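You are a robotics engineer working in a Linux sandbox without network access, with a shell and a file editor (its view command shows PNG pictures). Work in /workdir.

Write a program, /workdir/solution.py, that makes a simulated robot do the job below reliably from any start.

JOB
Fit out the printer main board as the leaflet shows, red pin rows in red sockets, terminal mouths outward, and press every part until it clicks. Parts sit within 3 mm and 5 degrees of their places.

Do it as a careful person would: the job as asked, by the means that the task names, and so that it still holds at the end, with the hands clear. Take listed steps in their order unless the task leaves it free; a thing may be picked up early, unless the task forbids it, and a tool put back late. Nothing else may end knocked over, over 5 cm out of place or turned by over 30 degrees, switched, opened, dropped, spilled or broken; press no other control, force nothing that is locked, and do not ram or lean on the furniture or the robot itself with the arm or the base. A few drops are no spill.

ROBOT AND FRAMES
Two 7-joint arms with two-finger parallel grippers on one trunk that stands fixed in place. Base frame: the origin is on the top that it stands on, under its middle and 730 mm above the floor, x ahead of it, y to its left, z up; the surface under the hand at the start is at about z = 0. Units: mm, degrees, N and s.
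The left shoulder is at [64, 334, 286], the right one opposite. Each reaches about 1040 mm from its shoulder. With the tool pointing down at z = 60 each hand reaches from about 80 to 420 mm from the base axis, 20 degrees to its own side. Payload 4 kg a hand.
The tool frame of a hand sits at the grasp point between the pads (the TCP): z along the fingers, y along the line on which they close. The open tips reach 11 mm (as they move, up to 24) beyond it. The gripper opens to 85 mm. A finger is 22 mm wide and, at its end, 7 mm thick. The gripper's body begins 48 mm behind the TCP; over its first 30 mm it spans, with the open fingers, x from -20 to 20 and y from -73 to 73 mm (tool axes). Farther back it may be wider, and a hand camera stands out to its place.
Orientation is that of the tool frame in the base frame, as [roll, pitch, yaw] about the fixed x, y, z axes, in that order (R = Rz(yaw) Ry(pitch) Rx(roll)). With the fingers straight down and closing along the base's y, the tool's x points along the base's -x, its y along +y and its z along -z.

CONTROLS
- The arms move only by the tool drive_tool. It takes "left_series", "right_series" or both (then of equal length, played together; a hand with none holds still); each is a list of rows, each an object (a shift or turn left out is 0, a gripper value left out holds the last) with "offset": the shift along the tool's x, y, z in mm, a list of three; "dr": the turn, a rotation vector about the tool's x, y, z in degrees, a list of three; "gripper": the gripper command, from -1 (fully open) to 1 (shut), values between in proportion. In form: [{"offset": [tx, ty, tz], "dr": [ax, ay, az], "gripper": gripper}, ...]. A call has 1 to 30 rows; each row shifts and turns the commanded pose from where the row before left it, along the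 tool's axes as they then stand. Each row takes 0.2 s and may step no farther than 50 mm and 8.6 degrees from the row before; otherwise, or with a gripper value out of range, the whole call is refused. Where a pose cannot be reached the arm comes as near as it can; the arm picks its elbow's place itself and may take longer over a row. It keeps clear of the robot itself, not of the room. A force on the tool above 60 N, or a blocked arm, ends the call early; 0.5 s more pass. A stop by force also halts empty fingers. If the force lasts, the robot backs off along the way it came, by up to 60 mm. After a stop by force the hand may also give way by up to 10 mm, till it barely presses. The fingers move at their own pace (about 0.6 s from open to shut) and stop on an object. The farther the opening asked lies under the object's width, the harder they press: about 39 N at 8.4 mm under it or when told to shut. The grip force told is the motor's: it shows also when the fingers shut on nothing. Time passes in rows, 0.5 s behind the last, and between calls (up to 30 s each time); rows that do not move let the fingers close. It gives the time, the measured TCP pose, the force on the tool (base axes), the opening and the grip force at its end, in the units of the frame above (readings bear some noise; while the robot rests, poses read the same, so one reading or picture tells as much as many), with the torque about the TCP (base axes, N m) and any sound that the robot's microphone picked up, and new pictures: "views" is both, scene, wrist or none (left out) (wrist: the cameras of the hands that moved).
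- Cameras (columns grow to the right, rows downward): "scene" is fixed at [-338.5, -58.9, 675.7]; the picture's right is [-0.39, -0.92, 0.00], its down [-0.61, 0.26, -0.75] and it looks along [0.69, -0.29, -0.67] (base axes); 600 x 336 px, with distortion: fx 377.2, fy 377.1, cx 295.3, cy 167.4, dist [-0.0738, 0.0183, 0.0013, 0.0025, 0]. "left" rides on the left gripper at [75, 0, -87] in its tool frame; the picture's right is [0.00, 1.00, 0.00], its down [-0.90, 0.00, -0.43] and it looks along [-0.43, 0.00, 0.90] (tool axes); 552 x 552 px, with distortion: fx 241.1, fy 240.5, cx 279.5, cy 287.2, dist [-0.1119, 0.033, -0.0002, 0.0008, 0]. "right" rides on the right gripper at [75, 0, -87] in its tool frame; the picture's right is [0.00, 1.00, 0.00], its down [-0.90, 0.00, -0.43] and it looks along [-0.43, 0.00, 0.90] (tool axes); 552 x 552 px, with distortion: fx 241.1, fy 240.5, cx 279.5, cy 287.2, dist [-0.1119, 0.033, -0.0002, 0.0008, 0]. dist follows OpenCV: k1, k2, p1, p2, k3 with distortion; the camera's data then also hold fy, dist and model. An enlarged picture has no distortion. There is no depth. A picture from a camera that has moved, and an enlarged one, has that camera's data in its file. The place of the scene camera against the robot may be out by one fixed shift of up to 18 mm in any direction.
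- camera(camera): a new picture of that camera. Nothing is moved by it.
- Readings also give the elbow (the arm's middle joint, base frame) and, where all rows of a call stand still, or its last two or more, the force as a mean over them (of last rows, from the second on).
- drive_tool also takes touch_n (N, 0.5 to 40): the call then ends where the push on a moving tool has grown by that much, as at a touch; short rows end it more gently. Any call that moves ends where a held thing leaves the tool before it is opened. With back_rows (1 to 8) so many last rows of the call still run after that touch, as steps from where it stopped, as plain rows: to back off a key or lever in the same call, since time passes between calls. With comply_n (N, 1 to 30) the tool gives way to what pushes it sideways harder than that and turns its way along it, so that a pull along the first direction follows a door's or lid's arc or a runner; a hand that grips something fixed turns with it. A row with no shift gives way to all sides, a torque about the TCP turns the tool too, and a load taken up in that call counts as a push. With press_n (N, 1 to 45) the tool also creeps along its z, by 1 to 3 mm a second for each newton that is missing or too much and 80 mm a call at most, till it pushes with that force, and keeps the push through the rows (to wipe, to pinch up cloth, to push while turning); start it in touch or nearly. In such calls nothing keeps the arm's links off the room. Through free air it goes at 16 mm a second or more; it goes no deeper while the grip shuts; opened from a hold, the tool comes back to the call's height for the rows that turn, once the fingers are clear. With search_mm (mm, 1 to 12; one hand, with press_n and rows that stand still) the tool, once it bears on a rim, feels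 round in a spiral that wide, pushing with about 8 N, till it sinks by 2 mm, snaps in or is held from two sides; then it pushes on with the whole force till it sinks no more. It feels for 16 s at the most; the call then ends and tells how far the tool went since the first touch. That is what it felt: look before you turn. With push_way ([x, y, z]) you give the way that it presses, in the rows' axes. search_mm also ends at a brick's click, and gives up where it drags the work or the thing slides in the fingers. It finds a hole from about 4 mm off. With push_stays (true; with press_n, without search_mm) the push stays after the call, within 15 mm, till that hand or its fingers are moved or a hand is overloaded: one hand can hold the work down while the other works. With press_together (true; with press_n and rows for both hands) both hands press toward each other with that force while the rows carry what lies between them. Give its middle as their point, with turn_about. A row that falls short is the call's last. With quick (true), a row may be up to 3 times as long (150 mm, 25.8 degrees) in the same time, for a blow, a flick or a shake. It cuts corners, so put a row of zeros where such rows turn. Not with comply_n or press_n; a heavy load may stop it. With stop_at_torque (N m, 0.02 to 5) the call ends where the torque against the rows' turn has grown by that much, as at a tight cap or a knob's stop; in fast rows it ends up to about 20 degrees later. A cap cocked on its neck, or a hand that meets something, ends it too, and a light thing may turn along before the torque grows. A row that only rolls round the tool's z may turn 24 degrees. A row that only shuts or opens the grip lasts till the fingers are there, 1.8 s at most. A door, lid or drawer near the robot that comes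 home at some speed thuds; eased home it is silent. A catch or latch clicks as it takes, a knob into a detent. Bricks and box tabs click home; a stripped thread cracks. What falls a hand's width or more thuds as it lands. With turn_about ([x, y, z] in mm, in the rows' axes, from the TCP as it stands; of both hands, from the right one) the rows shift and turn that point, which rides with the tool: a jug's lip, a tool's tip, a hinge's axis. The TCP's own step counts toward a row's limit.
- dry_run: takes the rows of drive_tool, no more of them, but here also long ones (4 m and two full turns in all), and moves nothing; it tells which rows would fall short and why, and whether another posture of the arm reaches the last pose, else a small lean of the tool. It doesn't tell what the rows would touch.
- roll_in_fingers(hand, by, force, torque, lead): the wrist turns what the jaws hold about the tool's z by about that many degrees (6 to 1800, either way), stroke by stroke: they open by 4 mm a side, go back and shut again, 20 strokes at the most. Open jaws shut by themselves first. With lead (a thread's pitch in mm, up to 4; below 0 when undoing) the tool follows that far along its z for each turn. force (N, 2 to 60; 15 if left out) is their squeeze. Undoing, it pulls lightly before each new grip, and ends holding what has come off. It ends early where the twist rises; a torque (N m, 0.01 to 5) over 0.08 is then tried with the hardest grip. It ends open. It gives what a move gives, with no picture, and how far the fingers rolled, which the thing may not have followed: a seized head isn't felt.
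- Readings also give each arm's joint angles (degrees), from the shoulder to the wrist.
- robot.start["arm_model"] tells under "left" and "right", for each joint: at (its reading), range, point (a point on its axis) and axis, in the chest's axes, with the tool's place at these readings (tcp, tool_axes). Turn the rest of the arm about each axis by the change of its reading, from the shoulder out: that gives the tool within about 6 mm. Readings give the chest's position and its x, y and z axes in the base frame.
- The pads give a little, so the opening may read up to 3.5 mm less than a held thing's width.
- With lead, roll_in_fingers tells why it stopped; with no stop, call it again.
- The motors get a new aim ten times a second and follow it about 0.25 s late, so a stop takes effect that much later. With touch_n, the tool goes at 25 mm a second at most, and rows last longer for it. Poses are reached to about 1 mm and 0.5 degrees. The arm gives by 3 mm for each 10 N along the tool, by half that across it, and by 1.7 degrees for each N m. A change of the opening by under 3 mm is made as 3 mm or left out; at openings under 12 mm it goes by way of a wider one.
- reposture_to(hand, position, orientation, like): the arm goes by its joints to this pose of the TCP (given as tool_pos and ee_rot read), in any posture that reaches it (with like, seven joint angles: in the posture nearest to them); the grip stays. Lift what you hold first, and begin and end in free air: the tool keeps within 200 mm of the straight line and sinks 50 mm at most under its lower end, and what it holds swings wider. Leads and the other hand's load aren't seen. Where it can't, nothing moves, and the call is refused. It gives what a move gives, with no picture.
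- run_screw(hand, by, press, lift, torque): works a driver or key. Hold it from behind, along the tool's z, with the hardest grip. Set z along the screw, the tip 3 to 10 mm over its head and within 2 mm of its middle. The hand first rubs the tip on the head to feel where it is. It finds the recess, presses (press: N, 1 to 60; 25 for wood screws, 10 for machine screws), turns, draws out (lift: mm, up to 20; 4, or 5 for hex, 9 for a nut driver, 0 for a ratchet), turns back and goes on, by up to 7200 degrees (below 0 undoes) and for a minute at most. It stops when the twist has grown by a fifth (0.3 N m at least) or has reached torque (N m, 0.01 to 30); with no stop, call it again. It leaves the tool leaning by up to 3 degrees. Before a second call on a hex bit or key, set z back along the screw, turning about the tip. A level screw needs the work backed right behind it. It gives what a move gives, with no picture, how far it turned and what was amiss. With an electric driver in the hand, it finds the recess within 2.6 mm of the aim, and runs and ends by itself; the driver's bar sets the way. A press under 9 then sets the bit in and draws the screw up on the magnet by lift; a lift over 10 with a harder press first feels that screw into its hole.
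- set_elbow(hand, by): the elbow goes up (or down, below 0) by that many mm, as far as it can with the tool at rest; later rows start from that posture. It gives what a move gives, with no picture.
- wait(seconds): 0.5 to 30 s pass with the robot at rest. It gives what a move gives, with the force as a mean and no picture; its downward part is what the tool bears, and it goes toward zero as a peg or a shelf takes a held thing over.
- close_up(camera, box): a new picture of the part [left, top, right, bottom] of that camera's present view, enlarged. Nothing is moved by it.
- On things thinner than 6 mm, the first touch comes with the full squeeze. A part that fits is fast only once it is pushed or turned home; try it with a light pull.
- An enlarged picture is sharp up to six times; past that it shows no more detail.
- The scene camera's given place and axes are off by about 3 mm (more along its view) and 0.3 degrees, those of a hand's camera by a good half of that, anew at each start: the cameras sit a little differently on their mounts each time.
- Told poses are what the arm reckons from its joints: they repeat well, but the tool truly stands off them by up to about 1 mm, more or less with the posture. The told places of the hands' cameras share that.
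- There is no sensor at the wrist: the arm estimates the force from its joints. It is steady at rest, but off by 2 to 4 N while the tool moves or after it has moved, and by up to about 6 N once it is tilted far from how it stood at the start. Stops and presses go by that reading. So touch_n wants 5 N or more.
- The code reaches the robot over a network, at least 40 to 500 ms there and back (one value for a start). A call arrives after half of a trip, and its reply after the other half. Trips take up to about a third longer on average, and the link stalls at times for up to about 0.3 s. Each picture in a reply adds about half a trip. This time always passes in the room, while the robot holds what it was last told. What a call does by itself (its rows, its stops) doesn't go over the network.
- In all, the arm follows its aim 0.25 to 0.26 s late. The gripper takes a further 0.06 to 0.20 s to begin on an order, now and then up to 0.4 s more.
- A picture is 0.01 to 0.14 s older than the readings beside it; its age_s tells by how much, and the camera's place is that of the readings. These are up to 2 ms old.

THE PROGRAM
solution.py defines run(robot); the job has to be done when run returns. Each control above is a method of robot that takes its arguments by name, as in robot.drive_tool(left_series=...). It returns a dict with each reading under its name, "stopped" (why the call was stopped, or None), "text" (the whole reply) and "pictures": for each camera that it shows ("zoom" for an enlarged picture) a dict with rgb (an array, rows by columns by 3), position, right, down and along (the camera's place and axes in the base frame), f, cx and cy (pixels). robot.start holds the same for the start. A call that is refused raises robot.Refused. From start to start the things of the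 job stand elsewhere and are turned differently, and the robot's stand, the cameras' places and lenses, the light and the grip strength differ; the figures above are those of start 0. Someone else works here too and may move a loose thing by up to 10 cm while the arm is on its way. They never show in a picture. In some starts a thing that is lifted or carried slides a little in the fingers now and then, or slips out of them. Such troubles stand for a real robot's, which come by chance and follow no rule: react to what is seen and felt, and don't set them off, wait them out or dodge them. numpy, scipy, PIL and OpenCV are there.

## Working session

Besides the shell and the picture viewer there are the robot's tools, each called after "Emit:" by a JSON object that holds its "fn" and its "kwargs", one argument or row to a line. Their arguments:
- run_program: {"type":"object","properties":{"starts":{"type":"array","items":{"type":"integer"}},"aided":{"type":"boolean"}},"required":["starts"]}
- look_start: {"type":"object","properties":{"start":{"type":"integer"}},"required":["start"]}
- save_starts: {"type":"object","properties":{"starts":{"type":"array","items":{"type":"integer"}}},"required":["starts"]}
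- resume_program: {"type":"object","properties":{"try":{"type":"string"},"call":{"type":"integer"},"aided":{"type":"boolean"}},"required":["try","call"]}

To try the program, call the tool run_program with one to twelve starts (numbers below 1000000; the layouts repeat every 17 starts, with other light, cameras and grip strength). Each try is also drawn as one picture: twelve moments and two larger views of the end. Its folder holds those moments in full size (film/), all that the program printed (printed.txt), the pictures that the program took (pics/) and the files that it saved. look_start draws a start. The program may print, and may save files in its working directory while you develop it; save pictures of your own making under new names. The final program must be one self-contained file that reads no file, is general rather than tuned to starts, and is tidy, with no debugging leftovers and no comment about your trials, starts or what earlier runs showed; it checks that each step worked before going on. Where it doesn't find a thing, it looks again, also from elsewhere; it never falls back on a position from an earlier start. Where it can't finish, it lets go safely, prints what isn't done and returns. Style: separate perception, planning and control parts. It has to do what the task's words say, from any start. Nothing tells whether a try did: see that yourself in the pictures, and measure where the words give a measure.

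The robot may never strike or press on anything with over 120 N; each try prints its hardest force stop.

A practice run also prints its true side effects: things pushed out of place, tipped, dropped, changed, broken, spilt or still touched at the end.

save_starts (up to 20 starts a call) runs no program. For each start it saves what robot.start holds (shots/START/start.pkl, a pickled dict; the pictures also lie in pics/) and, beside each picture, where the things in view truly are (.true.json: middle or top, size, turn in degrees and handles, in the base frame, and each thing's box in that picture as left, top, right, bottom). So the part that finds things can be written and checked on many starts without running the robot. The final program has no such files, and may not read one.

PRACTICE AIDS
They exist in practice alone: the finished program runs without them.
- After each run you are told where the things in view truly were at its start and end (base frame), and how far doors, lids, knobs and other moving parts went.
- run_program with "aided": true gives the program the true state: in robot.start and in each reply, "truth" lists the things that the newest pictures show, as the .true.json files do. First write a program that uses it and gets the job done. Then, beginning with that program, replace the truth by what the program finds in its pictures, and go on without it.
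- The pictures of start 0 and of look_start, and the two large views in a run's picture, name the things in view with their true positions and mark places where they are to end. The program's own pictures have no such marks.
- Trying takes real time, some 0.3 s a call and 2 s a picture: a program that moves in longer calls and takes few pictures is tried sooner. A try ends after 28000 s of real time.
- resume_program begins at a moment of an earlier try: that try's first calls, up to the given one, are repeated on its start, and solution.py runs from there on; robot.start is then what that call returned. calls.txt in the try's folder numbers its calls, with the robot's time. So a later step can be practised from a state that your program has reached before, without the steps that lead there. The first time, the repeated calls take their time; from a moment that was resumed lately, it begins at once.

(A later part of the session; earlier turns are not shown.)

View /workdir/runs/002_start1/pics/000_scene.png

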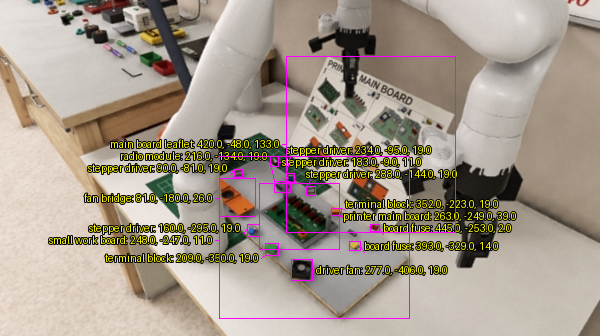

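```bash
cd /workdir; mkdir -p v; cat > /tmp/t.py <<'E'
import json,pickle,numpy as np,cv2
for s in range(17):
    d=pickle.load(open(f'shots/{s}/start.pkl','rb'))
    T=json.load(open(f'shots/{s}/pics/000_scene.true.json'))['things']
    print('== start',s,d['left_tool_pos'],d['right_tool_pos'],d['chest position'],d['pictures']['scene']['position'],d['pictures']['left']['f'],d['pictures']['left']['rgb'].shape,d['pictures']['scene']['rgb'].shape)
    for t in T: print('  ',t['name'],t['centre'],t['size'],t['yaw'],t['tilt'],t['foot_top_z'],{k:v for k,v in t.items() if k not in('name','centre','size','yaw','tilt','foot_top_z','box')})
E
python3 /tmp/t.py
```

```text
== start 0 [453.9, -75.7, 359.2] [377.7, -573.0, 350.6] [-0.1, 0.2, 285.8] [-338.5  -58.9  675.7] 241.1 (552, 552, 3) (336, 600, 3)
   printer main board [263.0, -249.0, 39.0] [164.0, 108.0, 53.0] -45.0 0 [12.0, 65.0] {}
   stepper driver [228.0, -79.0, 19.0] [15.0, 20.0, 22.0] -162.0 104 [9.0, 29.0] {}
   stepper driver [211.0, -18.0, 7.0] [15.0, 20.0, 22.0] -24.0 104 [-3.0, 17.0] {}
   stepper driver [209.0, -110.0, 23.0] [15.0, 20.0, 22.0] -45.0 0 [12.0, 34.0] {}
   stepper driver [35.0, -202.0, 11.0] [15.0, 20.0, 22.0] 105.0 180 [0.0, 22.0] {}
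   stepper driver [169.0, 15.0, 11.0] [15.0, 20.0, 22.0] 43.0 0 [0.0, 22.0] {}
   radio module [105.0, -28.0, 19.0] [26.0, 34.0, 13.0] -9.0 0 [12.0, 25.0] {}
   board fuse [205.0, -341.0, 14.0] [19.0, 6.0, 19.0] -173.0 87 [11.0, 18.0] {}
   board fuse [327.0, -176.0, 14.0] [19.0, 6.0, 19.0] 143.0 90 [11.0, 17.0] {}
   terminal block [303.0, -386.0, 19.0] [24.0, 13.0, 21.0] 43.0 90 [12.0, 25.0] {}
   terminal block [339.0, -335.0, 19.0] [14.0, 13.0, 21.0] -79.0 90 [12.0, 25.0] {}
   fan bridge [81.0, -180.0, 26.0] [164.0, 48.0, 9.0] -45.0 0 [21.0, 30.0] {}
   driver fan [227.0, -397.0, 15.0] [40.0, 40.0, 14.0] -52.0 24 [0.0, 31.0] {}
   main board leaflet [470.0, -93.0, 133.0] [420.0, 193.0, 265.0] -50.0 0 [0.0, 265.0] {}
   small work board [247.0, -247.0, 11.0] [520.0, 220.0, 21.0] -45.0 0 [0.0, 21.0] {}
== start 1 [372.1, -54.3, 271.2] [507.0, -545.2, 268.6] [0.1, 0.0, 285.9] [ 296.5 -989.2  697.5] 241.1 (552, 552, 3) (336, 600, 3)
   printer main board [263.0, -249.0, 39.0] [164.0, 108.0, 53.0] -45.0 0 [12.0, 65.0] {}
   stepper driver [160.0, -295.0, 19.0] [15.0, 20.0, 22.0] -112.0 104 [9.0, 29.0] {}
   stepper driver [90.0, -81.0, 19.0] [15.0, 20.0, 22.0] 109.0 104 [9.0, 29.0] {}
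   stepper driver [183.0, -9.0, 11.0] [15.0, 20.0, 22.0] 34.0 180 [0.0, 22.0] {}
   stepper driver [288.0, -144.0, 19.0] [15.0, 20.0, 22.0] 103.0 104 [9.0, 29.0] {}
   stepper driver [234.0, -95.0, 19.0] [15.0, 20.0, 22.0] -78.0 104 [9.0, 29.0] {}
   radio module [216.0, -134.0, 19.0] [26.0, 34.0, 13.0] -135.0 0 [12.0, 25.0] {}
   board fuse [445.0, -253.0, 2.0] [19.0, 6.0, 19.0] -31.0 87 [-1.0, 6.0] {}
   board fuse [393.0, -329.0, 14.0] [19.0, 6.0, 19.0] -134.0 87 [11.0, 18.0] {}
   terminal block [209.0, -350.0, 19.0] [24.0, 13.0, 21.0] -18.0 90 [12.0, 25.0] {}
   terminal block [352.0, -223.0, 19.0] [14.0, 13.0, 21.0] -87.0 90 [12.0, 25.0] {}
   fan bridge [81.0, -180.0, 26.0] [164.0, 48.0, 9.0] -45.0 0 [21.0, 30.0] {}
   driver fan [277.0, -406.0, 19.0] [40.0, 40.0, 14.0] -94.0 0 [12.0, 26.0] {}
   main board leaflet [420.0, -48.0, 133.0] [420.0, 193.0, 265.0] -50.0 0 [0.0, 265.0] {}
   small work board [248.0, -247.0, 11.0] [520.0, 220.0, 21.0] -45.0 0 [0.0, 21.0] {}
== start 2 [374.8, -27.8, 335.6] [499.2, -551.7, 277.5] [-0.0, -0.1, 286.0] [ 454.8 -959.8  589.5] 241.1 (552, 552, 3) (336, 600, 3)
   printer main board [263.0, -249.0, 39.0] [164.0, 108.0, 53.0] -45.0 0 [12.0, 65.0] {}
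   stepper driver [156.0, -158.0, 19.0] [15.0, 20.0, 22.0] -132.0 104 [9.0, 29.0] {}
   stepper driver [253.0, -85.0, 12.0] [15.0, 20.0, 22.0] 45.0 66 [-1.0, 26.0] {}
   stepper driver [222.0, -134.0, 19.0] [15.0, 20.0, 22.0] -164.0 104 [9.0, 29.0] {}
   stepper driver [152.0, -77.0, 19.0] [15.0, 20.0, 22.0] -147.0 104 [9.0, 29.0] {}
   stepper driver [174.0, -123.0, 19.0] [15.0, 20.0, 22.0] -86.0 104 [9.0, 29.0] {}
   radio module [301.0, -151.0, 19.0] [26.0, 34.0, 13.0] 123.0 0 [12.0, 25.0] {}
   board fuse [412.0, -314.0, 14.0] [19.0, 6.0, 19.0] -123.0 87 [11.0, 18.0] {}
   board fuse [230.0, -418.0, 2.0] [19.0, 6.0, 19.0] 38.0 87 [-1.0, 6.0] {}
   terminal block [416.0, -233.0, 11.0] [24.0, 13.0, 21.0] 153.0 180 [0.0, 21.0] {}
   terminal block [247.0, -381.0, 19.0] [14.0, 13.0, 21.0] 76.0 90 [12.0, 25.0] {}
   fan bridge [81.0, -180.0, 26.0] [164.0, 48.0, 9.0] -45.0 0 [21.0, 30.0] {}
   driver fan [150.0, -313.0, 17.0] [40.0, 40.0, 14.0] 145.0 27 [0.0, 34.0] {}
   main board leaflet [437.0, -79.0, 133.0] [420.0, 193.0, 265.0] -48.0 0 [0.0, 265.0] {}
   small work board [248.0, -247.0, 11.0] [520.0, 220.0, 21.0] -45.0 0 [0.0, 21.0] {}
== start 3 [456.6, -54.0, 251.7] [458.3, -546.1, 257.1] [0.1, 0.1, 285.8] [ 316.9 -973.4  599.6] 241.1 (552, 552, 3) (336, 600, 3)
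   printer main board [263.0, -249.0, 39.0] [164.0, 108.0, 53.0] -45.0 0 [12.0, 65.0] {}
   stepper driver [105.0, -8.0, 11.0] [15.0, 20.0, 22.0] -99.0 180 [0.0, 22.0] {}
   stepper driver [226.0, -107.0, 19.0] [15.0, 20.0, 22.0] 160.0 104 [9.0, 29.0] {}
   stepper driver [201.0, -36.0, 12.0] [15.0, 20.0, 22.0] 55.0 45 [-1.0, 26.0] {}
   stepper driver [127.0, -89.0, 19.0] [15.0, 20.0, 22.0] 147.0 104 [9.0, 29.0] {}
   stepper driver [173.0, 8.0, 9.0] [15.0, 20.0, 22.0] 20.0 107 [-3.0, 22.0] {}
   radio module [162.0, -148.0, 19.0] [26.0, 34.0, 13.0] -83.0 0 [12.0, 25.0] {}
   board fuse [320.0, -186.0, 14.0] [19.0, 6.0, 19.0] -50.0 87 [11.0, 18.0] {}
   board fuse [232.0, -326.0, 14.0] [19.0, 6.0, 19.0] -131.0 87 [11.0, 18.0] {}
   terminal block [326.0, -411.0, 19.0] [24.0, 13.0, 21.0] 127.0 90 [12.0, 25.0] {}
   terminal block [157.0, -374.0, 7.0] [14.0, 13.0, 21.0] 90.0 90 [0.0, 13.0] {}
   fan bridge [81.0, -180.0, 26.0] [164.0, 48.0, 9.0] -45.0 0 [21.0, 30.0] {}
   driver fan [232.0, -447.0, 7.0] [40.0, 40.0, 14.0] -70.0 0 [0.0, 14.0] {}
   main board leaflet [467.0, -137.0, 133.0] [420.0, 193.0, 265.0] -42.0 0 [0.0, 265.0] {}
   small work board [247.0, -247.0, 11.0] [520.0, 220.0, 21.0] -45.0 0 [0.0, 21.0] {}
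== start 4 [541.7, -40.1, 304.8] [403.1, -480.0, 351.4] [-0.0, -0.1, 285.8] [-343.9 -114.   699.2] 241.1 (552, 552, 3) (336, 600, 3)
   printer main board [256.0, -239.0, 39.0] [164.0, 108.0, 53.0] -46.0 0 [12.0, 65.0] {}
   stepper driver [110.0, -28.0, 19.0] [15.0, 20.0, 22.0] -165.0 104 [9.0, 29.0] {}
   stepper driver [167.0, -50.0, 19.0] [15.0, 20.0, 22.0] 5.0 104 [9.0, 29.0] {}
   stepper driver [159.0, 48.0, 7.0] [15.0, 20.0, 22.0] 102.0 104 [-3.0, 17.0] {}
   stepper driver [15.0, -179.0, 11.0] [15.0, 20.0, 22.0] 80.0 112 [-4.0, 27.0] {}
   stepper driver [-17.0, -148.0, 12.0] [15.0, 20.0, 22.0] -137.0 69 [-1.0, 24.0] {}
   radio module [106.0, -96.0, 19.0] [26.0, 34.0, 13.0] -117.0 0 [12.0, 25.0] {}
   board fuse [406.0, -305.0, 14.0] [19.0, 6.0, 19.0] -63.0 87 [11.0, 18.0] {}
   board fuse [339.0, -319.0, 14.0] [19.0, 6.0, 19.0] 60.0 87 [11.0, 18.0] {}
   terminal block [250.0, -350.0, 19.0] [24.0, 13.0, 21.0] -146.0 90 [12.0, 25.0] {}
   terminal block [371.0, -248.0, 19.0] [14.0, 13.0, 21.0] -117.0 90 [12.0, 25.0] {}
   fan bridge [76.0, -168.0, 26.0] [164.0, 48.0, 9.0] -46.0 0 [21.0, 30.0] {}
   driver fan [260.0, -435.0, 15.0] [40.0, 40.0, 14.0] -32.0 19 [0.0, 30.0] {}
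   main board leaflet [437.0, -77.0, 133.0] [420.0, 193.0, 265.0] -43.0 0 [0.0, 265.0] {}
== start 5 [537.7, -79.4, 292.6] [410.2, -493.5, 324.2] [-0.1, -0.0, 285.9] [ 390.9 -878.2  566.5] 241.1 (552, 552, 3) (336, 600, 3)
   printer main board [263.0, -249.0, 39.0] [164.0, 108.0, 53.0] -45.0 0 [12.0, 65.0] {}
   stepper driver [252.0, -122.0, 19.0] [15.0, 20.0, 22.0] -102.0 104 [9.0, 29.0] {}
   stepper driver [83.0, -265.0, 9.0] [15.0, 20.0, 22.0] 127.0 107 [-3.0, 22.0] {}
   stepper driver [110.0, 19.0, 9.0] [15.0, 20.0, 22.0] 167.0 107 [-3.0, 22.0] {}
   stepper driver [83.0, -106.0, 19.0] [15.0, 20.0, 22.0] 54.0 104 [9.0, 29.0] {}
   stepper driver [204.0, -82.0, 19.0] [15.0, 20.0, 22.0] -23.0 104 [9.0, 29.0] {}
   radio module [180.0, -29.0, 12.0] [26.0, 34.0, 13.0] 43.0 32 [-1.0, 24.0] {}
   board fuse [270.0, -469.0, 2.0] [19.0, 6.0, 19.0] -20.0 87 [-1.0, 6.0] {}
   board fuse [321.0, -404.0, 14.0] [19.0, 6.0, 19.0] 86.0 87 [11.0, 18.0] {}
   terminal block [428.0, -276.0, 19.0] [24.0, 13.0, 21.0] -154.0 90 [12.0, 25.0] {}
   terminal block [384.0, -243.0, 19.0] [14.0, 13.0, 21.0] -161.0 90 [12.0, 25.0] {}
   fan bridge [81.0, -180.0, 26.0] [164.0, 48.0, 9.0] -45.0 0 [21.0, 30.0] {}
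   driver fan [170.0, -369.0, 7.0] [40.0, 40.0, 14.0] -87.0 0 [0.0, 14.0] {}
   main board leaflet [430.0, -72.0, 133.0] [420.0, 193.0, 265.0] -42.0 0 [0.0, 265.0] {}
   small work board [248.0, -247.0, 11.0] [520.0, 220.0, 21.0] -45.0 0 [0.0, 21.0] {}
== start 6 [534.9, -95.0, 277.2] [416.4, -469.7, 262.8] [0.0, -0.0, 285.7] [-365.1 -113.3  697.1] 241.1 (552, 552, 3) (336, 600, 3)
   printer main board [263.0, -249.0, 39.0] [164.0, 108.0, 53.0] -45.0 0 [12.0, 65.0] {}
   stepper driver [139.0, -290.0, 19.0] [15.0, 20.0, 22.0] 81.0 104 [9.0, 29.0] {}
   stepper driver [176.0, -67.0, 19.0] [15.0, 20.0, 22.0] -75.0 104 [9.0, 29.0] {}
   stepper driver [143.0, -147.0, 19.0] [15.0, 20.0, 22.0] -57.0 104 [9.0, 29.0] {}
   stepper driver [276.0, -131.0, 19.0] [15.0, 20.0, 22.0] 54.0 105 [9.0, 29.0] {}
   radio module [183.0, -120.0, 19.0] [26.0, 34.0, 13.0] -59.0 0 [12.0, 25.0] {}
   board fuse [399.0, -353.0, 14.0] [19.0, 6.0, 19.0] -160.0 87 [11.0, 18.0] {}
   board fuse [343.0, -171.0, 2.0] [19.0, 6.0, 19.0] 116.0 87 [-1.0, 6.0] {}
   terminal block [262.0, -426.0, 14.0] [24.0, 13.0, 21.0] 100.0 59 [-2.0, 31.0] {}
   terminal block [230.0, -356.0, 19.0] [14.0, 13.0, 21.0] -29.0 90 [12.0, 25.0] {}
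   fan bridge [81.0, -180.0, 26.0] [164.0, 48.0, 9.0] -45.0 0 [21.0, 30.0] {}
   driver fan [357.0, -326.0, 19.0] [40.0, 40.0, 14.0] 63.0 0 [12.0, 26.0] {}
   main board leaflet [445.0, -79.0, 133.0] [420.0, 193.0, 265.0] -49.0 0 [0.0, 265.0] {}
   small work board [247.0, -247.0, 11.0] [520.0, 220.0, 21.0] -45.0 0 [0.0, 21.0] {}
== start 7 [537.6, -75.9, 290.6] [384.3, -495.3, 312.8] [-0.0, -0.1, 285.7] [  301.6 -1132.9   962.3] 241.1 (552, 552, 3) (336, 600, 3)
   printer main board [272.0, -236.0, 39.0] [164.0, 108.0, 53.0] -45.0 0 [12.0, 65.0] {}
   stepper driver [148.0, -138.0, 19.0] [15.0, 20.0, 22.0] 54.0 104 [9.0, 29.0] {}
   stepper driver [93.0, -251.0, 9.0] [15.0, 20.0, 22.0] -32.0 107 [-3.0, 22.0] {}
   stepper driver [131.0, 21.0, 11.0] [15.0, 20.0, 22.0] -96.0 180 [0.0, 22.0] {}
   stepper driver [179.0, -56.0, 19.0] [15.0, 20.0, 22.0] -156.0 104 [9.0, 29.0] {}
   radio module [241.0, -94.0, 19.0] [26.0, 34.0, 13.0] -147.0 0 [12.0, 25.0] {}
   board fuse [341.0, -185.0, 14.0] [19.0, 6.0, 19.0] -78.0 87 [11.0, 18.0] {}
   board fuse [375.0, -346.0, 14.0] [19.0, 6.0, 19.0] 115.0 87 [11.0, 18.0] {}
   terminal block [165.0, -365.0, 7.0] [24.0, 13.0, 21.0] -85.0 90 [0.0, 13.0] {}
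   terminal block [206.0, -412.0, 7.0] [14.0, 13.0, 21.0] 28.0 90 [0.0, 13.0] {}
   fan bridge [90.0, -168.0, 26.0] [164.0, 48.0, 9.0] -45.0 0 [21.0, 30.0] {}
   driver fan [244.0, -354.0, 19.0] [40.0, 40.0, 14.0] -25.0 0 [12.0, 26.0] {}
   main board leaflet [435.0, -53.0, 133.0] [420.0, 193.0, 265.0] -38.0 0 [0.0, 265.0] {}
   small work board [256.0, -234.0, 11.0] [520.0, 220.0, 21.0] -45.0 0 [0.0, 21.0] {}
== start 8 [538.6, -72.5, 290.4] [433.5, -453.0, 284.4] [-0.1, 0.1, 285.8] [-195.5 -466.5 1268. ] 241.1 (552, 552, 3) (336, 600, 3)
   printer main board [263.0, -249.0, 39.0] [164.0, 108.0, 53.0] -45.0 0 [12.0, 65.0] {}
   stepper driver [189.0, -93.0, 19.0] [15.0, 20.0, 22.0] -18.0 104 [9.0, 29.0] {}
   stepper driver [122.0, -10.0, 19.0] [15.0, 20.0, 22.0] 30.0 104 [9.0, 29.0] {}
   stepper driver [-3.0, -212.0, 7.0] [15.0, 20.0, 22.0] -129.0 104 [-3.0, 17.0] {}
   stepper driver [307.0, -130.0, 11.0] [15.0, 20.0, 22.0] -8.0 112 [-4.0, 27.0] {}
   stepper driver [213.0, -131.0, 19.0] [15.0, 20.0, 22.0] -147.0 104 [9.0, 29.0] {}
   radio module [143.0, -127.0, 19.0] [26.0, 34.0, 13.0] -75.0 0 [12.0, 25.0] {}
   board fuse [384.0, -254.0, 14.0] [19.0, 6.0, 19.0] 124.0 87 [11.0, 18.0] {}
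   board fuse [236.0, -352.0, 14.0] [19.0, 6.0, 19.0] 156.0 87 [11.0, 18.0] {}
   terminal block [366.0, -305.0, 19.0] [24.0, 13.0, 21.0] 141.0 90 [12.0, 25.0] {}
   terminal block [181.0, -398.0, 7.0] [14.0, 13.0, 21.0] -79.0 90 [0.0, 13.0] {}
   fan bridge [81.0, -180.0, 26.0] [164.0, 48.0, 9.0] -45.0 0 [21.0, 30.0] {}
   driver fan [301.0, -399.0, 19.0] [40.0, 40.0, 14.0] -7.0 0 [12.0, 26.0] {}
   main board leaflet [477.0, -117.0, 133.0] [420.0, 193.0, 265.0] -42.0 0 [0.0, 265.0] {}
   small work board [247.0, -247.0, 11.0] [520.0, 220.0, 21.0] -45.0 0 [0.0, 21.0] {}
== start 9 [459.4, -11.4, 359.4] [453.0, -554.9, 345.0] [0.1, -0.2, 285.8] [-257.2  -55.5  722.8] 241.1 (552, 552, 3) (336, 600, 3)
   printer main board [263.0, -249.0, 39.0] [164.0, 108.0, 53.0] -45.0 0 [12.0, 65.0] {}
   stepper driver [133.0, -66.0, 19.0] [15.0, 20.0, 22.0] 25.0 104 [9.0, 29.0] {}
   stepper driver [155.0, -43.0, 19.0] [15.0, 20.0, 22.0] 134.0 104 [9.0, 29.0] {}
   stepper driver [288.0, -139.0, 19.0] [15.0, 20.0, 22.0] -94.0 104 [9.0, 29.0] {}
   stepper driver [96.0, -113.0, 19.0] [15.0, 20.0, 22.0] 154.0 104 [9.0, 29.0] {}
   stepper driver [171.0, 24.0, 7.0] [15.0, 20.0, 22.0] 8.0 104 [-3.0, 17.0] {}
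   radio module [163.0, -156.0, 19.0] [26.0, 34.0, 13.0] -45.0 0 [12.0, 25.0] {}
   board fuse [255.0, -401.0, 14.0] [19.0, 6.0, 19.0] -11.0 87 [11.0, 18.0] {}
   board fuse [161.0, -356.0, 2.0] [19.0, 6.0, 19.0] -98.0 87 [-1.0, 6.0] {}
   terminal block [448.0, -307.0, 19.0] [24.0, 13.0, 21.0] 171.0 90 [12.0, 25.0] {}
   terminal block [201.0, -337.0, 19.0] [14.0, 13.0, 21.0] -176.0 90 [12.0, 25.0] {}
   fan bridge [81.0, -180.0, 26.0] [164.0, 48.0, 9.0] -45.0 0 [21.0, 30.0] {}
   driver fan [339.0, -368.0, 19.0] [40.0, 40.0, 14.0] -131.0 0 [12.0, 26.0] {}
   main board leaflet [390.0, -11.0, 133.0] [420.0, 193.0, 265.0] -39.0 0 [0.0, 265.0] {}
== start 10 [376.1, -18.9, 270.4] [446.2, -478.7, 325.8] [0.1, -0.1, 285.7] [ 683.8 -921.1  303.3] 241.1 (552, 552, 3) (336, 600, 3)
   printer main board [263.0, -249.0, 39.0] [164.0, 108.0, 53.0] -45.0 0 [12.0, 65.0] {}
   stepper driver [149.0, -166.0, 19.0] [15.0, 20.0, 22.0] 72.0 104 [9.0, 29.0] {}
   stepper driver [164.0, -274.0, 19.0] [15.0, 20.0, 22.0] 14.0 104 [9.0, 29.0] {}
   stepper driver [250.0, -69.0, 7.0] [15.0, 20.0, 22.0] -90.0 104 [-3.0, 17.0] {}
   stepper driver [262.0, -123.0, 19.0] [15.0, 20.0, 22.0] -98.0 104 [9.0, 29.0] {}
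   stepper driver [222.0, -31.0, 7.0] [15.0, 20.0, 22.0] 0.0 104 [-3.0, 17.0] {}
   radio module [121.0, 7.0, 12.0] [26.0, 34.0, 13.0] -44.0 32 [-1.0, 24.0] {}
   board fuse [309.0, -185.0, 14.0] [19.0, 6.0, 19.0] 106.0 87 [11.0, 18.0] {}
   board fuse [388.0, -328.0, 14.0] [19.0, 6.0, 19.0] -21.0 87 [11.0, 18.0] {}
   terminal block [323.0, -410.0, 19.0] [24.0, 13.0, 21.0] -15.0 90 [12.0, 25.0] {}
   terminal block [335.0, -160.0, 7.0] [14.0, 13.0, 21.0] 138.0 90 [0.0, 13.0] {}
   fan bridge [81.0, -180.0, 26.0] [164.0, 48.0, 9.0] -45.0 0 [21.0, 30.0] {}
   driver fan [252.0, -395.0, 19.0] [40.0, 40.0, 14.0] 118.0 0 [12.0, 26.0] {}
   main board leaflet [425.0, -51.0, 133.0] [420.0, 193.0, 265.0] -42.0 0 [0.0, 265.0] {}
   small work board [247.0, -247.0, 11.0] [520.0, 220.0, 21.0] -45.0 0 [0.0, 21.0] {}
== start 11 [459.4, -17.2, 360.6] [398.4, -449.3, 287.4] [0.0, 0.1, 285.9] [ 366.6 -928.7 1094.2] 241.1 (552, 552, 3) (336, 600, 3)
   printer main board [279.0, -194.0, 39.0] [164.0, 108.0, 53.0] 133.0 0 [12.0, 65.0] {}
   stepper driver [144.0, 36.0, 9.0] [15.0, 20.0, 22.0] 67.0 107 [-3.0, 22.0] {}
   stepper driver [137.0, -27.0, 19.0] [15.0, 20.0, 22.0] -58.0 104 [9.0, 29.0] {}
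   stepper driver [184.0, -115.0, 19.0] [15.0, 20.0, 22.0] 0.0 104 [9.0, 29.0] {}
   stepper driver [124.0, -134.0, 19.0] [15.0, 20.0, 22.0] -46.0 104 [9.0, 29.0] {}
   stepper driver [175.0, -44.0, 19.0] [15.0, 20.0, 22.0] -124.0 104 [9.0, 29.0] {}
   radio module [165.0, -279.0, 19.0] [26.0, 34.0, 13.0] 30.0 0 [12.0, 25.0] {}
   board fuse [204.0, -256.0, 14.0] [19.0, 6.0, 19.0] 31.0 87 [11.0, 18.0] {}
   board fuse [207.0, -382.0, 2.0] [19.0, 6.0, 19.0] -158.0 87 [-1.0, 6.0] {}
   terminal block [226.0, -337.0, 19.0] [24.0, 13.0, 21.0] -75.0 90 [12.0, 25.0] {}
   terminal block [332.0, -293.0, 19.0] [14.0, 13.0, 21.0] 30.0 90 [12.0, 25.0] {}
   fan bridge [81.0, -180.0, 26.0] [164.0, 48.0, 9.0] -45.0 0 [21.0, 30.0] {}
   driver fan [233.0, -439.0, 7.0] [40.0, 40.0, 14.0] -176.0 0 [0.0, 14.0] {}
   main board leaflet [457.0, -101.0, 133.0] [420.0, 193.0, 265.0] -45.0 0 [0.0, 265.0] {}
   small work board [248.0, -247.0, 11.0] [520.0, 220.0, 21.0] -45.0 0 [0.0, 21.0] {}
== start 12 [459.0, -30.7, 358.9] [398.1, -484.0, 293.5] [-0.1, 0.2, 285.8] [  775.2 -1194.    391.1] 241.1 (552, 552, 3) (336, 600, 3)
   printer main board [263.0, -249.0, 39.0] [164.0, 108.0, 53.0] -45.0 0 [12.0, 65.0] {}
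   stepper driver [136.0, -166.0, 19.0] [15.0, 20.0, 22.0] -34.0 104 [9.0, 29.0] {}
   stepper driver [148.0, -2.0, 19.0] [15.0, 20.0, 22.0] -148.0 104 [9.0, 29.0] {}
   stepper driver [243.0, -52.0, 9.0] [15.0, 20.0, 22.0] 27.0 107 [-3.0, 22.0] {}
   stepper driver [33.0, -206.0, 11.0] [15.0, 20.0, 22.0] -136.0 119 [-4.0, 26.0] {}
   stepper driver [131.0, -117.0, 23.0] [15.0, 20.0, 22.0] -45.0 0 [12.0, 34.0] {}
   radio module [172.0, -71.0, 19.0] [26.0, 34.0, 13.0] -168.0 0 [12.0, 25.0] {}
   board fuse [267.0, -464.0, 2.0] [19.0, 6.0, 19.0] 97.0 87 [-1.0, 6.0] {}
   board fuse [274.0, -385.0, 14.0] [19.0, 6.0, 19.0] 95.0 87 [11.0, 18.0] {}
   terminal block [403.0, -271.0, 19.0] [24.0, 13.0, 21.0] -60.0 90 [12.0, 25.0] {}
   terminal block [171.0, -302.0, 19.0] [14.0, 13.0, 21.0] -91.0 90 [12.0, 25.0] {}
   fan bridge [81.0, -180.0, 26.0] [164.0, 48.0, 9.0] -45.0 0 [21.0, 30.0] {}
   driver fan [177.0, -390.0, 7.0] [40.0, 40.0, 14.0] 29.0 0 [0.0, 14.0] {}
   main board leaflet [464.0, -85.0, 133.0] [420.0, 193.0, 265.0] -42.0 0 [0.0, 265.0] {}
   small work board [248.0, -247.0, 11.0] [520.0, 220.0, 21.0] -45.0 0 [0.0, 21.0] {}
== start 13 [453.4, -76.5, 360.6] [451.4, -466.1, 260.5] [0.0, 0.0, 285.7] [ 475.  -931.8  645.6] 241.1 (552, 552, 3) (336, 600, 3)
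   printer main board [234.0, -451.0, 33.0] [164.0, 108.0, 53.0] -41.0 7 [0.0, 66.0] {}
   stepper driver [165.0, 12.0, 11.0] [15.0, 20.0, 22.0] 44.0 58 [-1.0, 24.0] {}
   stepper driver [303.0, -151.0, 19.0] [15.0, 20.0, 22.0] 64.0 104 [9.0, 29.0] {}
   stepper driver [178.0, -263.0, 19.0] [15.0, 20.0, 22.0] -67.0 104 [9.0, 29.0] {}
   stepper driver [60.0, -223.0, 11.0] [15.0, 20.0, 22.0] 98.0 180 [0.0, 22.0] {}
   radio module [215.0, -92.0, 19.0] [26.0, 34.0, 13.0] -78.0 0 [12.0, 25.0] {}
   board fuse [250.0, -308.0, 14.0] [19.0, 6.0, 19.0] -102.0 87 [11.0, 18.0] {}
   board fuse [320.0, -243.0, 14.0] [19.0, 6.0, 19.0] -39.0 87 [11.0, 18.0] {}
   terminal block [368.0, -256.0, 19.0] [24.0, 13.0, 21.0] 2.0 90 [12.0, 25.0] {}
   terminal block [165.0, -344.0, 7.0] [14.0, 13.0, 21.0] -177.0 90 [0.0, 13.0] {}
   fan bridge [85.0, -176.0, 26.0] [164.0, 48.0, 9.0] -45.0 0 [21.0, 30.0] {}
   driver fan [293.0, -370.0, 19.0] [40.0, 40.0, 14.0] -145.0 0 [12.0, 26.0] {}
   main board leaflet [422.0, -82.0, 133.0] [420.0, 193.0, 265.0] -46.0 0 [0.0, 265.0] {}
   small work board [251.0, -244.0, 11.0] [520.0, 220.0, 21.0] -45.0 0 [0.0, 21.0] {}
== start 14 [373.6, -48.0, 264.8] [398.2, -598.9, 359.6] [0.1, -0.0, 285.9] [-463.6 -118.7 1076.5] 241.1 (552, 552, 3) (336, 600, 3)
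   printer main board [298.0, -229.0, 39.0] [164.0, 108.0, 53.0] -45.0 0 [12.0, 65.0] {}
   stepper driver [167.0, 35.0, 13.0] [15.0, 20.0, 22.0] 135.0 68 [-1.0, 27.0] {}
   stepper driver [189.0, -266.0, 19.0] [15.0, 20.0, 22.0] 165.0 104 [9.0, 29.0] {}
   stepper driver [187.0, -11.0, 19.0] [15.0, 20.0, 22.0] -20.0 104 [9.0, 29.0] {}
   stepper driver [247.0, -59.0, 19.0] [15.0, 20.0, 22.0] -143.0 104 [9.0, 29.0] {}
   stepper driver [311.0, -72.0, 7.0] [15.0, 20.0, 22.0] 46.0 104 [-3.0, 17.0] {}
   radio module [198.0, -136.0, 19.0] [26.0, 34.0, 13.0] -45.0 0 [12.0, 25.0] {}
   board fuse [353.0, -334.0, 14.0] [19.0, 6.0, 19.0] 105.0 87 [11.0, 18.0] {}
   board fuse [230.0, -292.0, 14.0] [19.0, 6.0, 19.0] 153.0 87 [11.0, 18.0] {}
   terminal block [374.0, -181.0, 19.0] [24.0, 13.0, 21.0] -107.0 90 [12.0, 25.0] {}
   terminal block [214.0, -357.0, 7.0] [14.0, 13.0, 21.0] 166.0 90 [0.0, 13.0] {}
   fan bridge [116.0, -160.0, 26.0] [164.0, 48.0, 9.0] -45.0 0 [21.0, 30.0] {}
   driver fan [261.0, -393.0, 14.0] [40.0, 40.0, 14.0] -76.0 14 [0.0, 27.0] {}
   main board leaflet [490.0, -90.0, 133.0] [420.0, 193.0, 265.0] -43.0 0 [0.0, 265.0] {}
   small work board [282.0, -228.0, 11.0] [520.0, 220.0, 21.0] -45.0 0 [0.0, 21.0] {}
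== start 15 [542.1, -38.4, 289.8] [432.2, -616.3, 311.9] [-0.1, -0.1, 285.7] [  316.  -1228.7   847.6] 241.1 (552, 552, 3) (336, 600, 3)
   printer main board [263.0, -249.0, 39.0] [164.0, 108.0, 53.0] -45.0 0 [12.0, 65.0] {}
   stepper driver [111.0, -40.0, 19.0] [15.0, 20.0, 22.0] -4.0 104 [9.0, 29.0] {}
   stepper driver [159.0, 20.0, 7.0] [15.0, 20.0, 22.0] 13.0 104 [-3.0, 17.0] {}
   stepper driver [275.0, -112.0, 11.0] [15.0, 20.0, 22.0] 44.0 179 [0.0, 22.0] {}
   stepper driver [174.0, -104.0, 19.0] [15.0, 20.0, 22.0] 37.0 104 [9.0, 29.0] {}
   stepper driver [86.0, -87.0, 19.0] [15.0, 20.0, 22.0] -55.0 104 [9.0, 29.0] {}
   radio module [173.0, -41.0, 19.0] [26.0, 34.0, 13.0] 116.0 0 [12.0, 25.0] {}
   board fuse [401.0, -226.0, 2.0] [19.0, 6.0, 19.0] 20.0 87 [-1.0, 6.0] {}
   board fuse [366.0, -372.0, 14.0] [19.0, 6.0, 19.0] 20.0 87 [11.0, 18.0] {}
   terminal block [341.0, -200.0, 19.0] [24.0, 13.0, 21.0] 104.0 90 [12.0, 25.0] {}
   terminal block [217.0, -434.0, 7.0] [14.0, 13.0, 21.0] -83.0 90 [0.0, 13.0] {}
   fan bridge [81.0, -180.0, 26.0] [164.0, 48.0, 9.0] -45.0 0 [21.0, 30.0] {}
   driver fan [280.0, -482.0, 7.0] [40.0, 40.0, 14.0] 18.0 0 [0.0, 14.0] {}
   main board leaflet [510.0, -177.0, 133.0] [420.0, 193.0, 265.0] -46.0 0 [0.0, 265.0] {}
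== start 16 [459.0, -26.4, 360.9] [398.3, -556.8, 314.9] [0.0, -0.1, 285.9] [-251.9 -218.   871. ] 241.1 (552, 552, 3) (336, 600, 3)
   printer main board [203.0, -421.0, 33.0] [164.0, 108.0, 53.0] 134.0 7 [0.0, 66.0] {}
   stepper driver [178.0, -31.0, 19.0] [15.0, 20.0, 22.0] -152.0 104 [9.0, 29.0] {}
   stepper driver [105.0, -57.0, 19.0] [15.0, 20.0, 22.0] -8.0 104 [9.0, 29.0] {}
   stepper driver [142.0, -74.0, 19.0] [15.0, 20.0, 22.0] -147.0 104 [9.0, 29.0] {}
   stepper driver [252.0, -126.0, 19.0] [15.0, 20.0, 22.0] -34.0 104 [9.0, 29.0] {}
   stepper driver [139.0, 45.0, 9.0] [15.0, 20.0, 22.0] 112.0 107 [-3.0, 22.0] {}
   radio module [207.0, -177.0, 19.0] [26.0, 34.0, 13.0] -122.0 0 [12.0, 25.0] {}
   board fuse [372.0, -324.0, 14.0] [19.0, 6.0, 19.0] -54.0 87 [11.0, 18.0] {}
   board fuse [334.0, -239.0, 14.0] [19.0, 6.0, 19.0] 125.0 87 [11.0, 18.0] {}
   terminal block [228.0, -281.0, 19.0] [24.0, 13.0, 21.0] 39.0 90 [12.0, 25.0] {}
   terminal block [469.0, -299.0, 12.0] [14.0, 13.0, 21.0] 32.0 132 [0.0, 25.0] {}
   fan bridge [81.0, -180.0, 26.0] [164.0, 48.0, 9.0] -45.0 0 [21.0, 30.0] {}
   driver fan [302.0, -366.0, 19.0] [40.0, 40.0, 14.0] -107.0 0 [12.0, 26.0] {}
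   main board leaflet [443.0, -95.0, 133.0] [420.0, 193.0, 265.0] -45.0 0 [0.0, 265.0] {}
```

```bash
cd /workdir; cat > /tmp/t2.py <<'E'
import json,pickle,numpy as np,cv2
ims=[]
for s in range(17):
    d=pickle.load(open(f'shots/{s}/start.pkl','rb'))
    im=cv2.resize(d['pictures']['scene']['rgb'],(600,336))[:,:,::-1].copy()
    cv2.putText(im,str(s),(5,25),0,0.8,(0,0,255),2)
    ims.append(im)
ims.append(np.zeros_like(ims[0]))
cv2.imwrite('v/scenes_a.png',np.vstack([np.hstack(ims[i:i+3]) for i in range(0,9,3)]))
cv2.imwrite('v/scenes_b.png',np.vstack([np.hstack(ims[i:i+3]) for i in range(9,18,3)]))
E
python3 /tmp/t2.py
```

```text
(no output)
```

View /workdir/v/scenes_a.png

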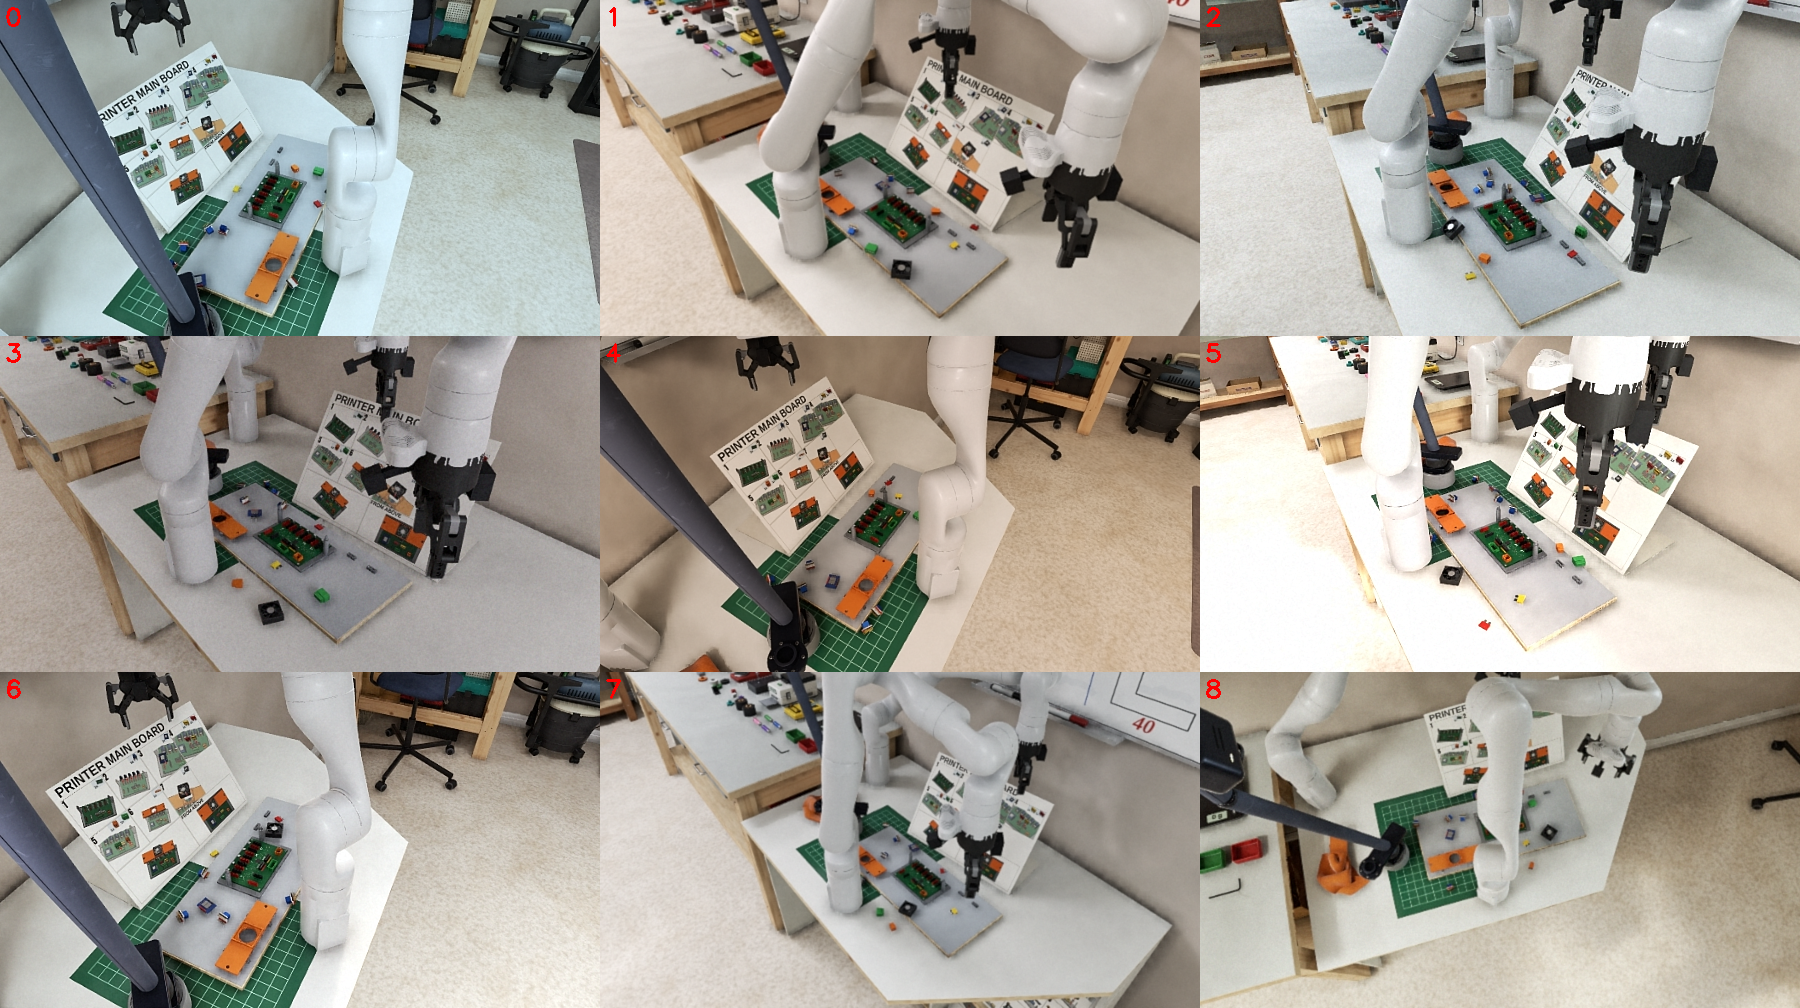

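View /workdir/v/scenes_b.png

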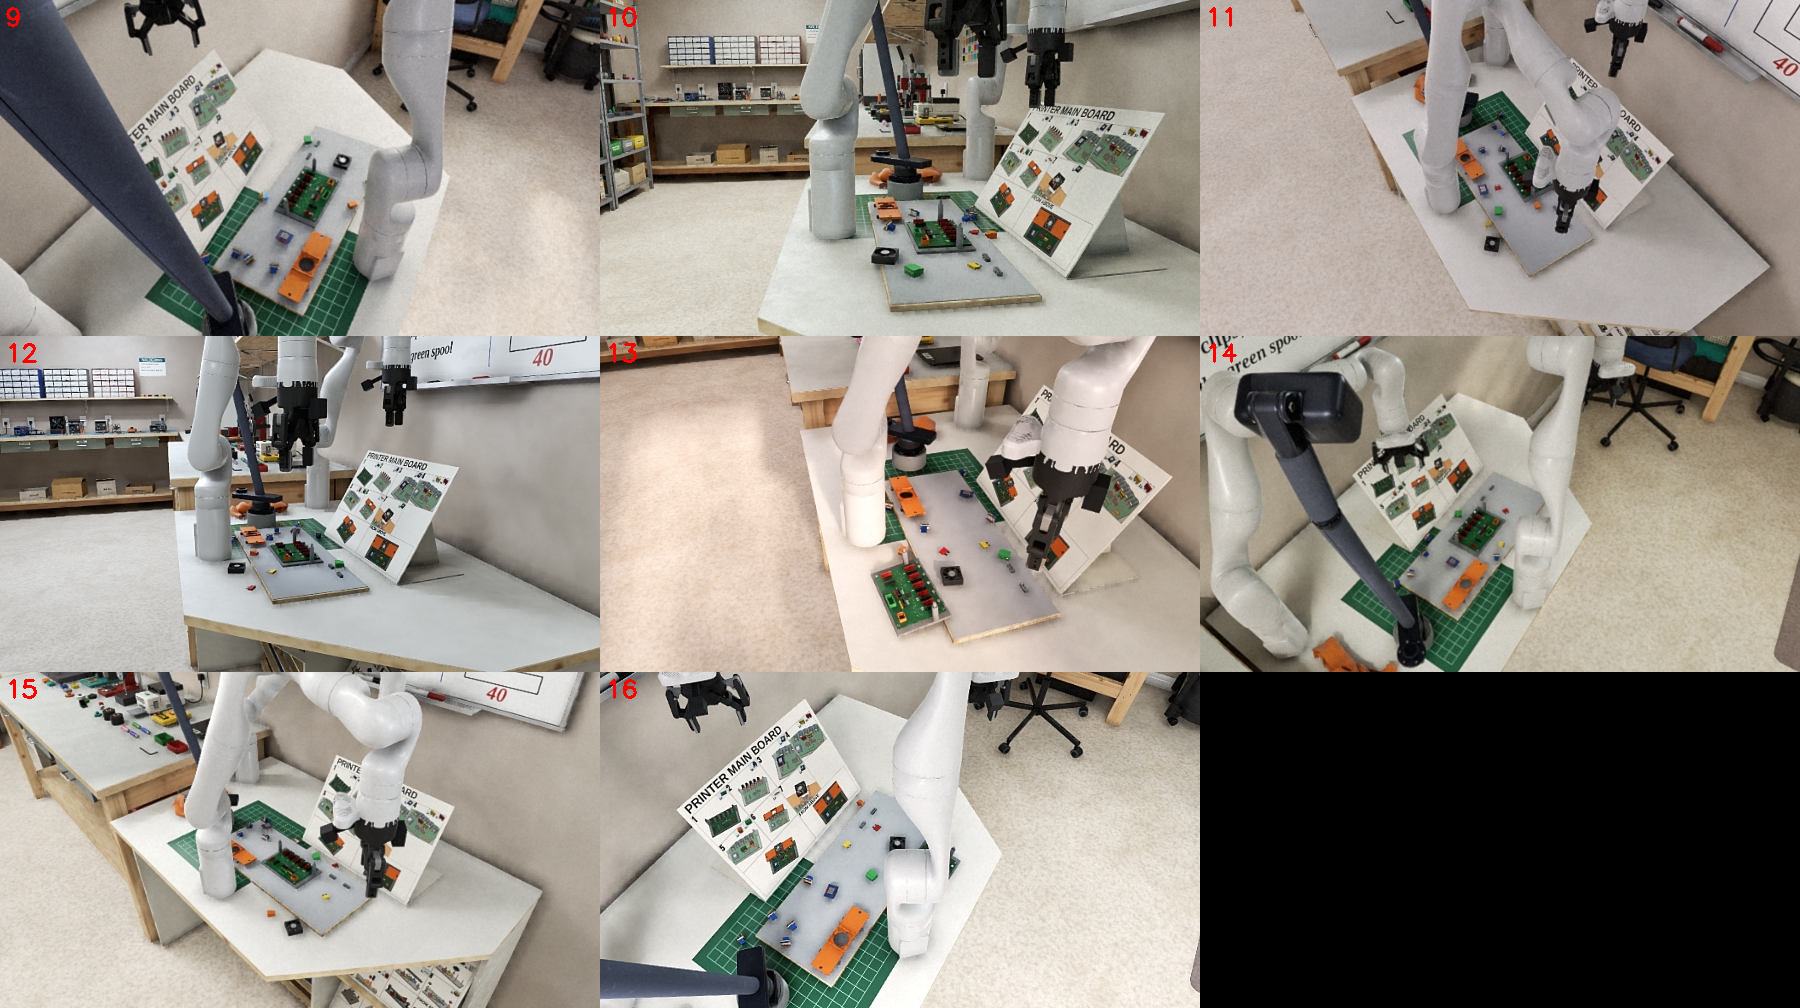

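```bash
cd /workdir; cat > solution.py <<'E'
import numpy as np, cv2, os, sys, time
from scipy.spatial.transform import Rotation as Rot

def pose(r,h):
    return np.array(r[h+'_tool_pos']), Rot.from_euler('xyz', r[h+'_ee_rot'], degrees=True).as_matrix()

def rows_to(p0,R0,p1,R1,step=45,ang=8):
    rv=Rot.from_matrix(R0.T@R1).as_rotvec()
    n=int(max(1,np.ceil(np.linalg.norm(p1-p0)/step),np.ceil(np.degrees(np.linalg.norm(rv))/ang)))
    rows=[];R=R0
    for i in range(n):
        rows.append({'offset':(R.T@(p1-p0)/n).tolist(),'dr':np.degrees(rv/n).tolist()})
        R=R@Rot.from_rotvec(rv/n).as_matrix()
    return rows

def down(yaw):
    return Rot.from_euler('xyz',[180,0,yaw],degrees=True).as_matrix()

def run(robot):
    print(os.getcwd(), os.listdir('.'), sys.version)
    try: print(os.listdir('/workdir'))
    except Exception as e: print(e)
    r=robot.start
    z=robot.close_up(camera='scene',box=[95,40,275,240]); print(z['text'], z['pictures']['zoom']['rgb'].shape)
    def go(h,p,R):
        nonlocal r
        p0,R0=pose(r,h)
        rows=rows_to(p0,R0,np.array(p,float),R)
        while rows:
            r=robot.drive_tool(**{h+'_series':rows[:30]}); rows=rows[30:]
        print(r['text'])
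    go('right',[380,-300,350],down(180))
    go('right',[330,-220,300],down(220)@Rot.from_euler('y',-25,degrees=True).as_matrix())
    z=robot.camera(camera='right'); print(z['text'])
    for box in ([100,0,450,350],[100,0,280,180],[270,0,450,180],[100,160,280,340],[270,160,450,340]):
        z=robot.close_up(camera='right',box=box); print(z['text'], z['pictures']['zoom']['rgb'].shape)
E
```

```text
(no output)
```

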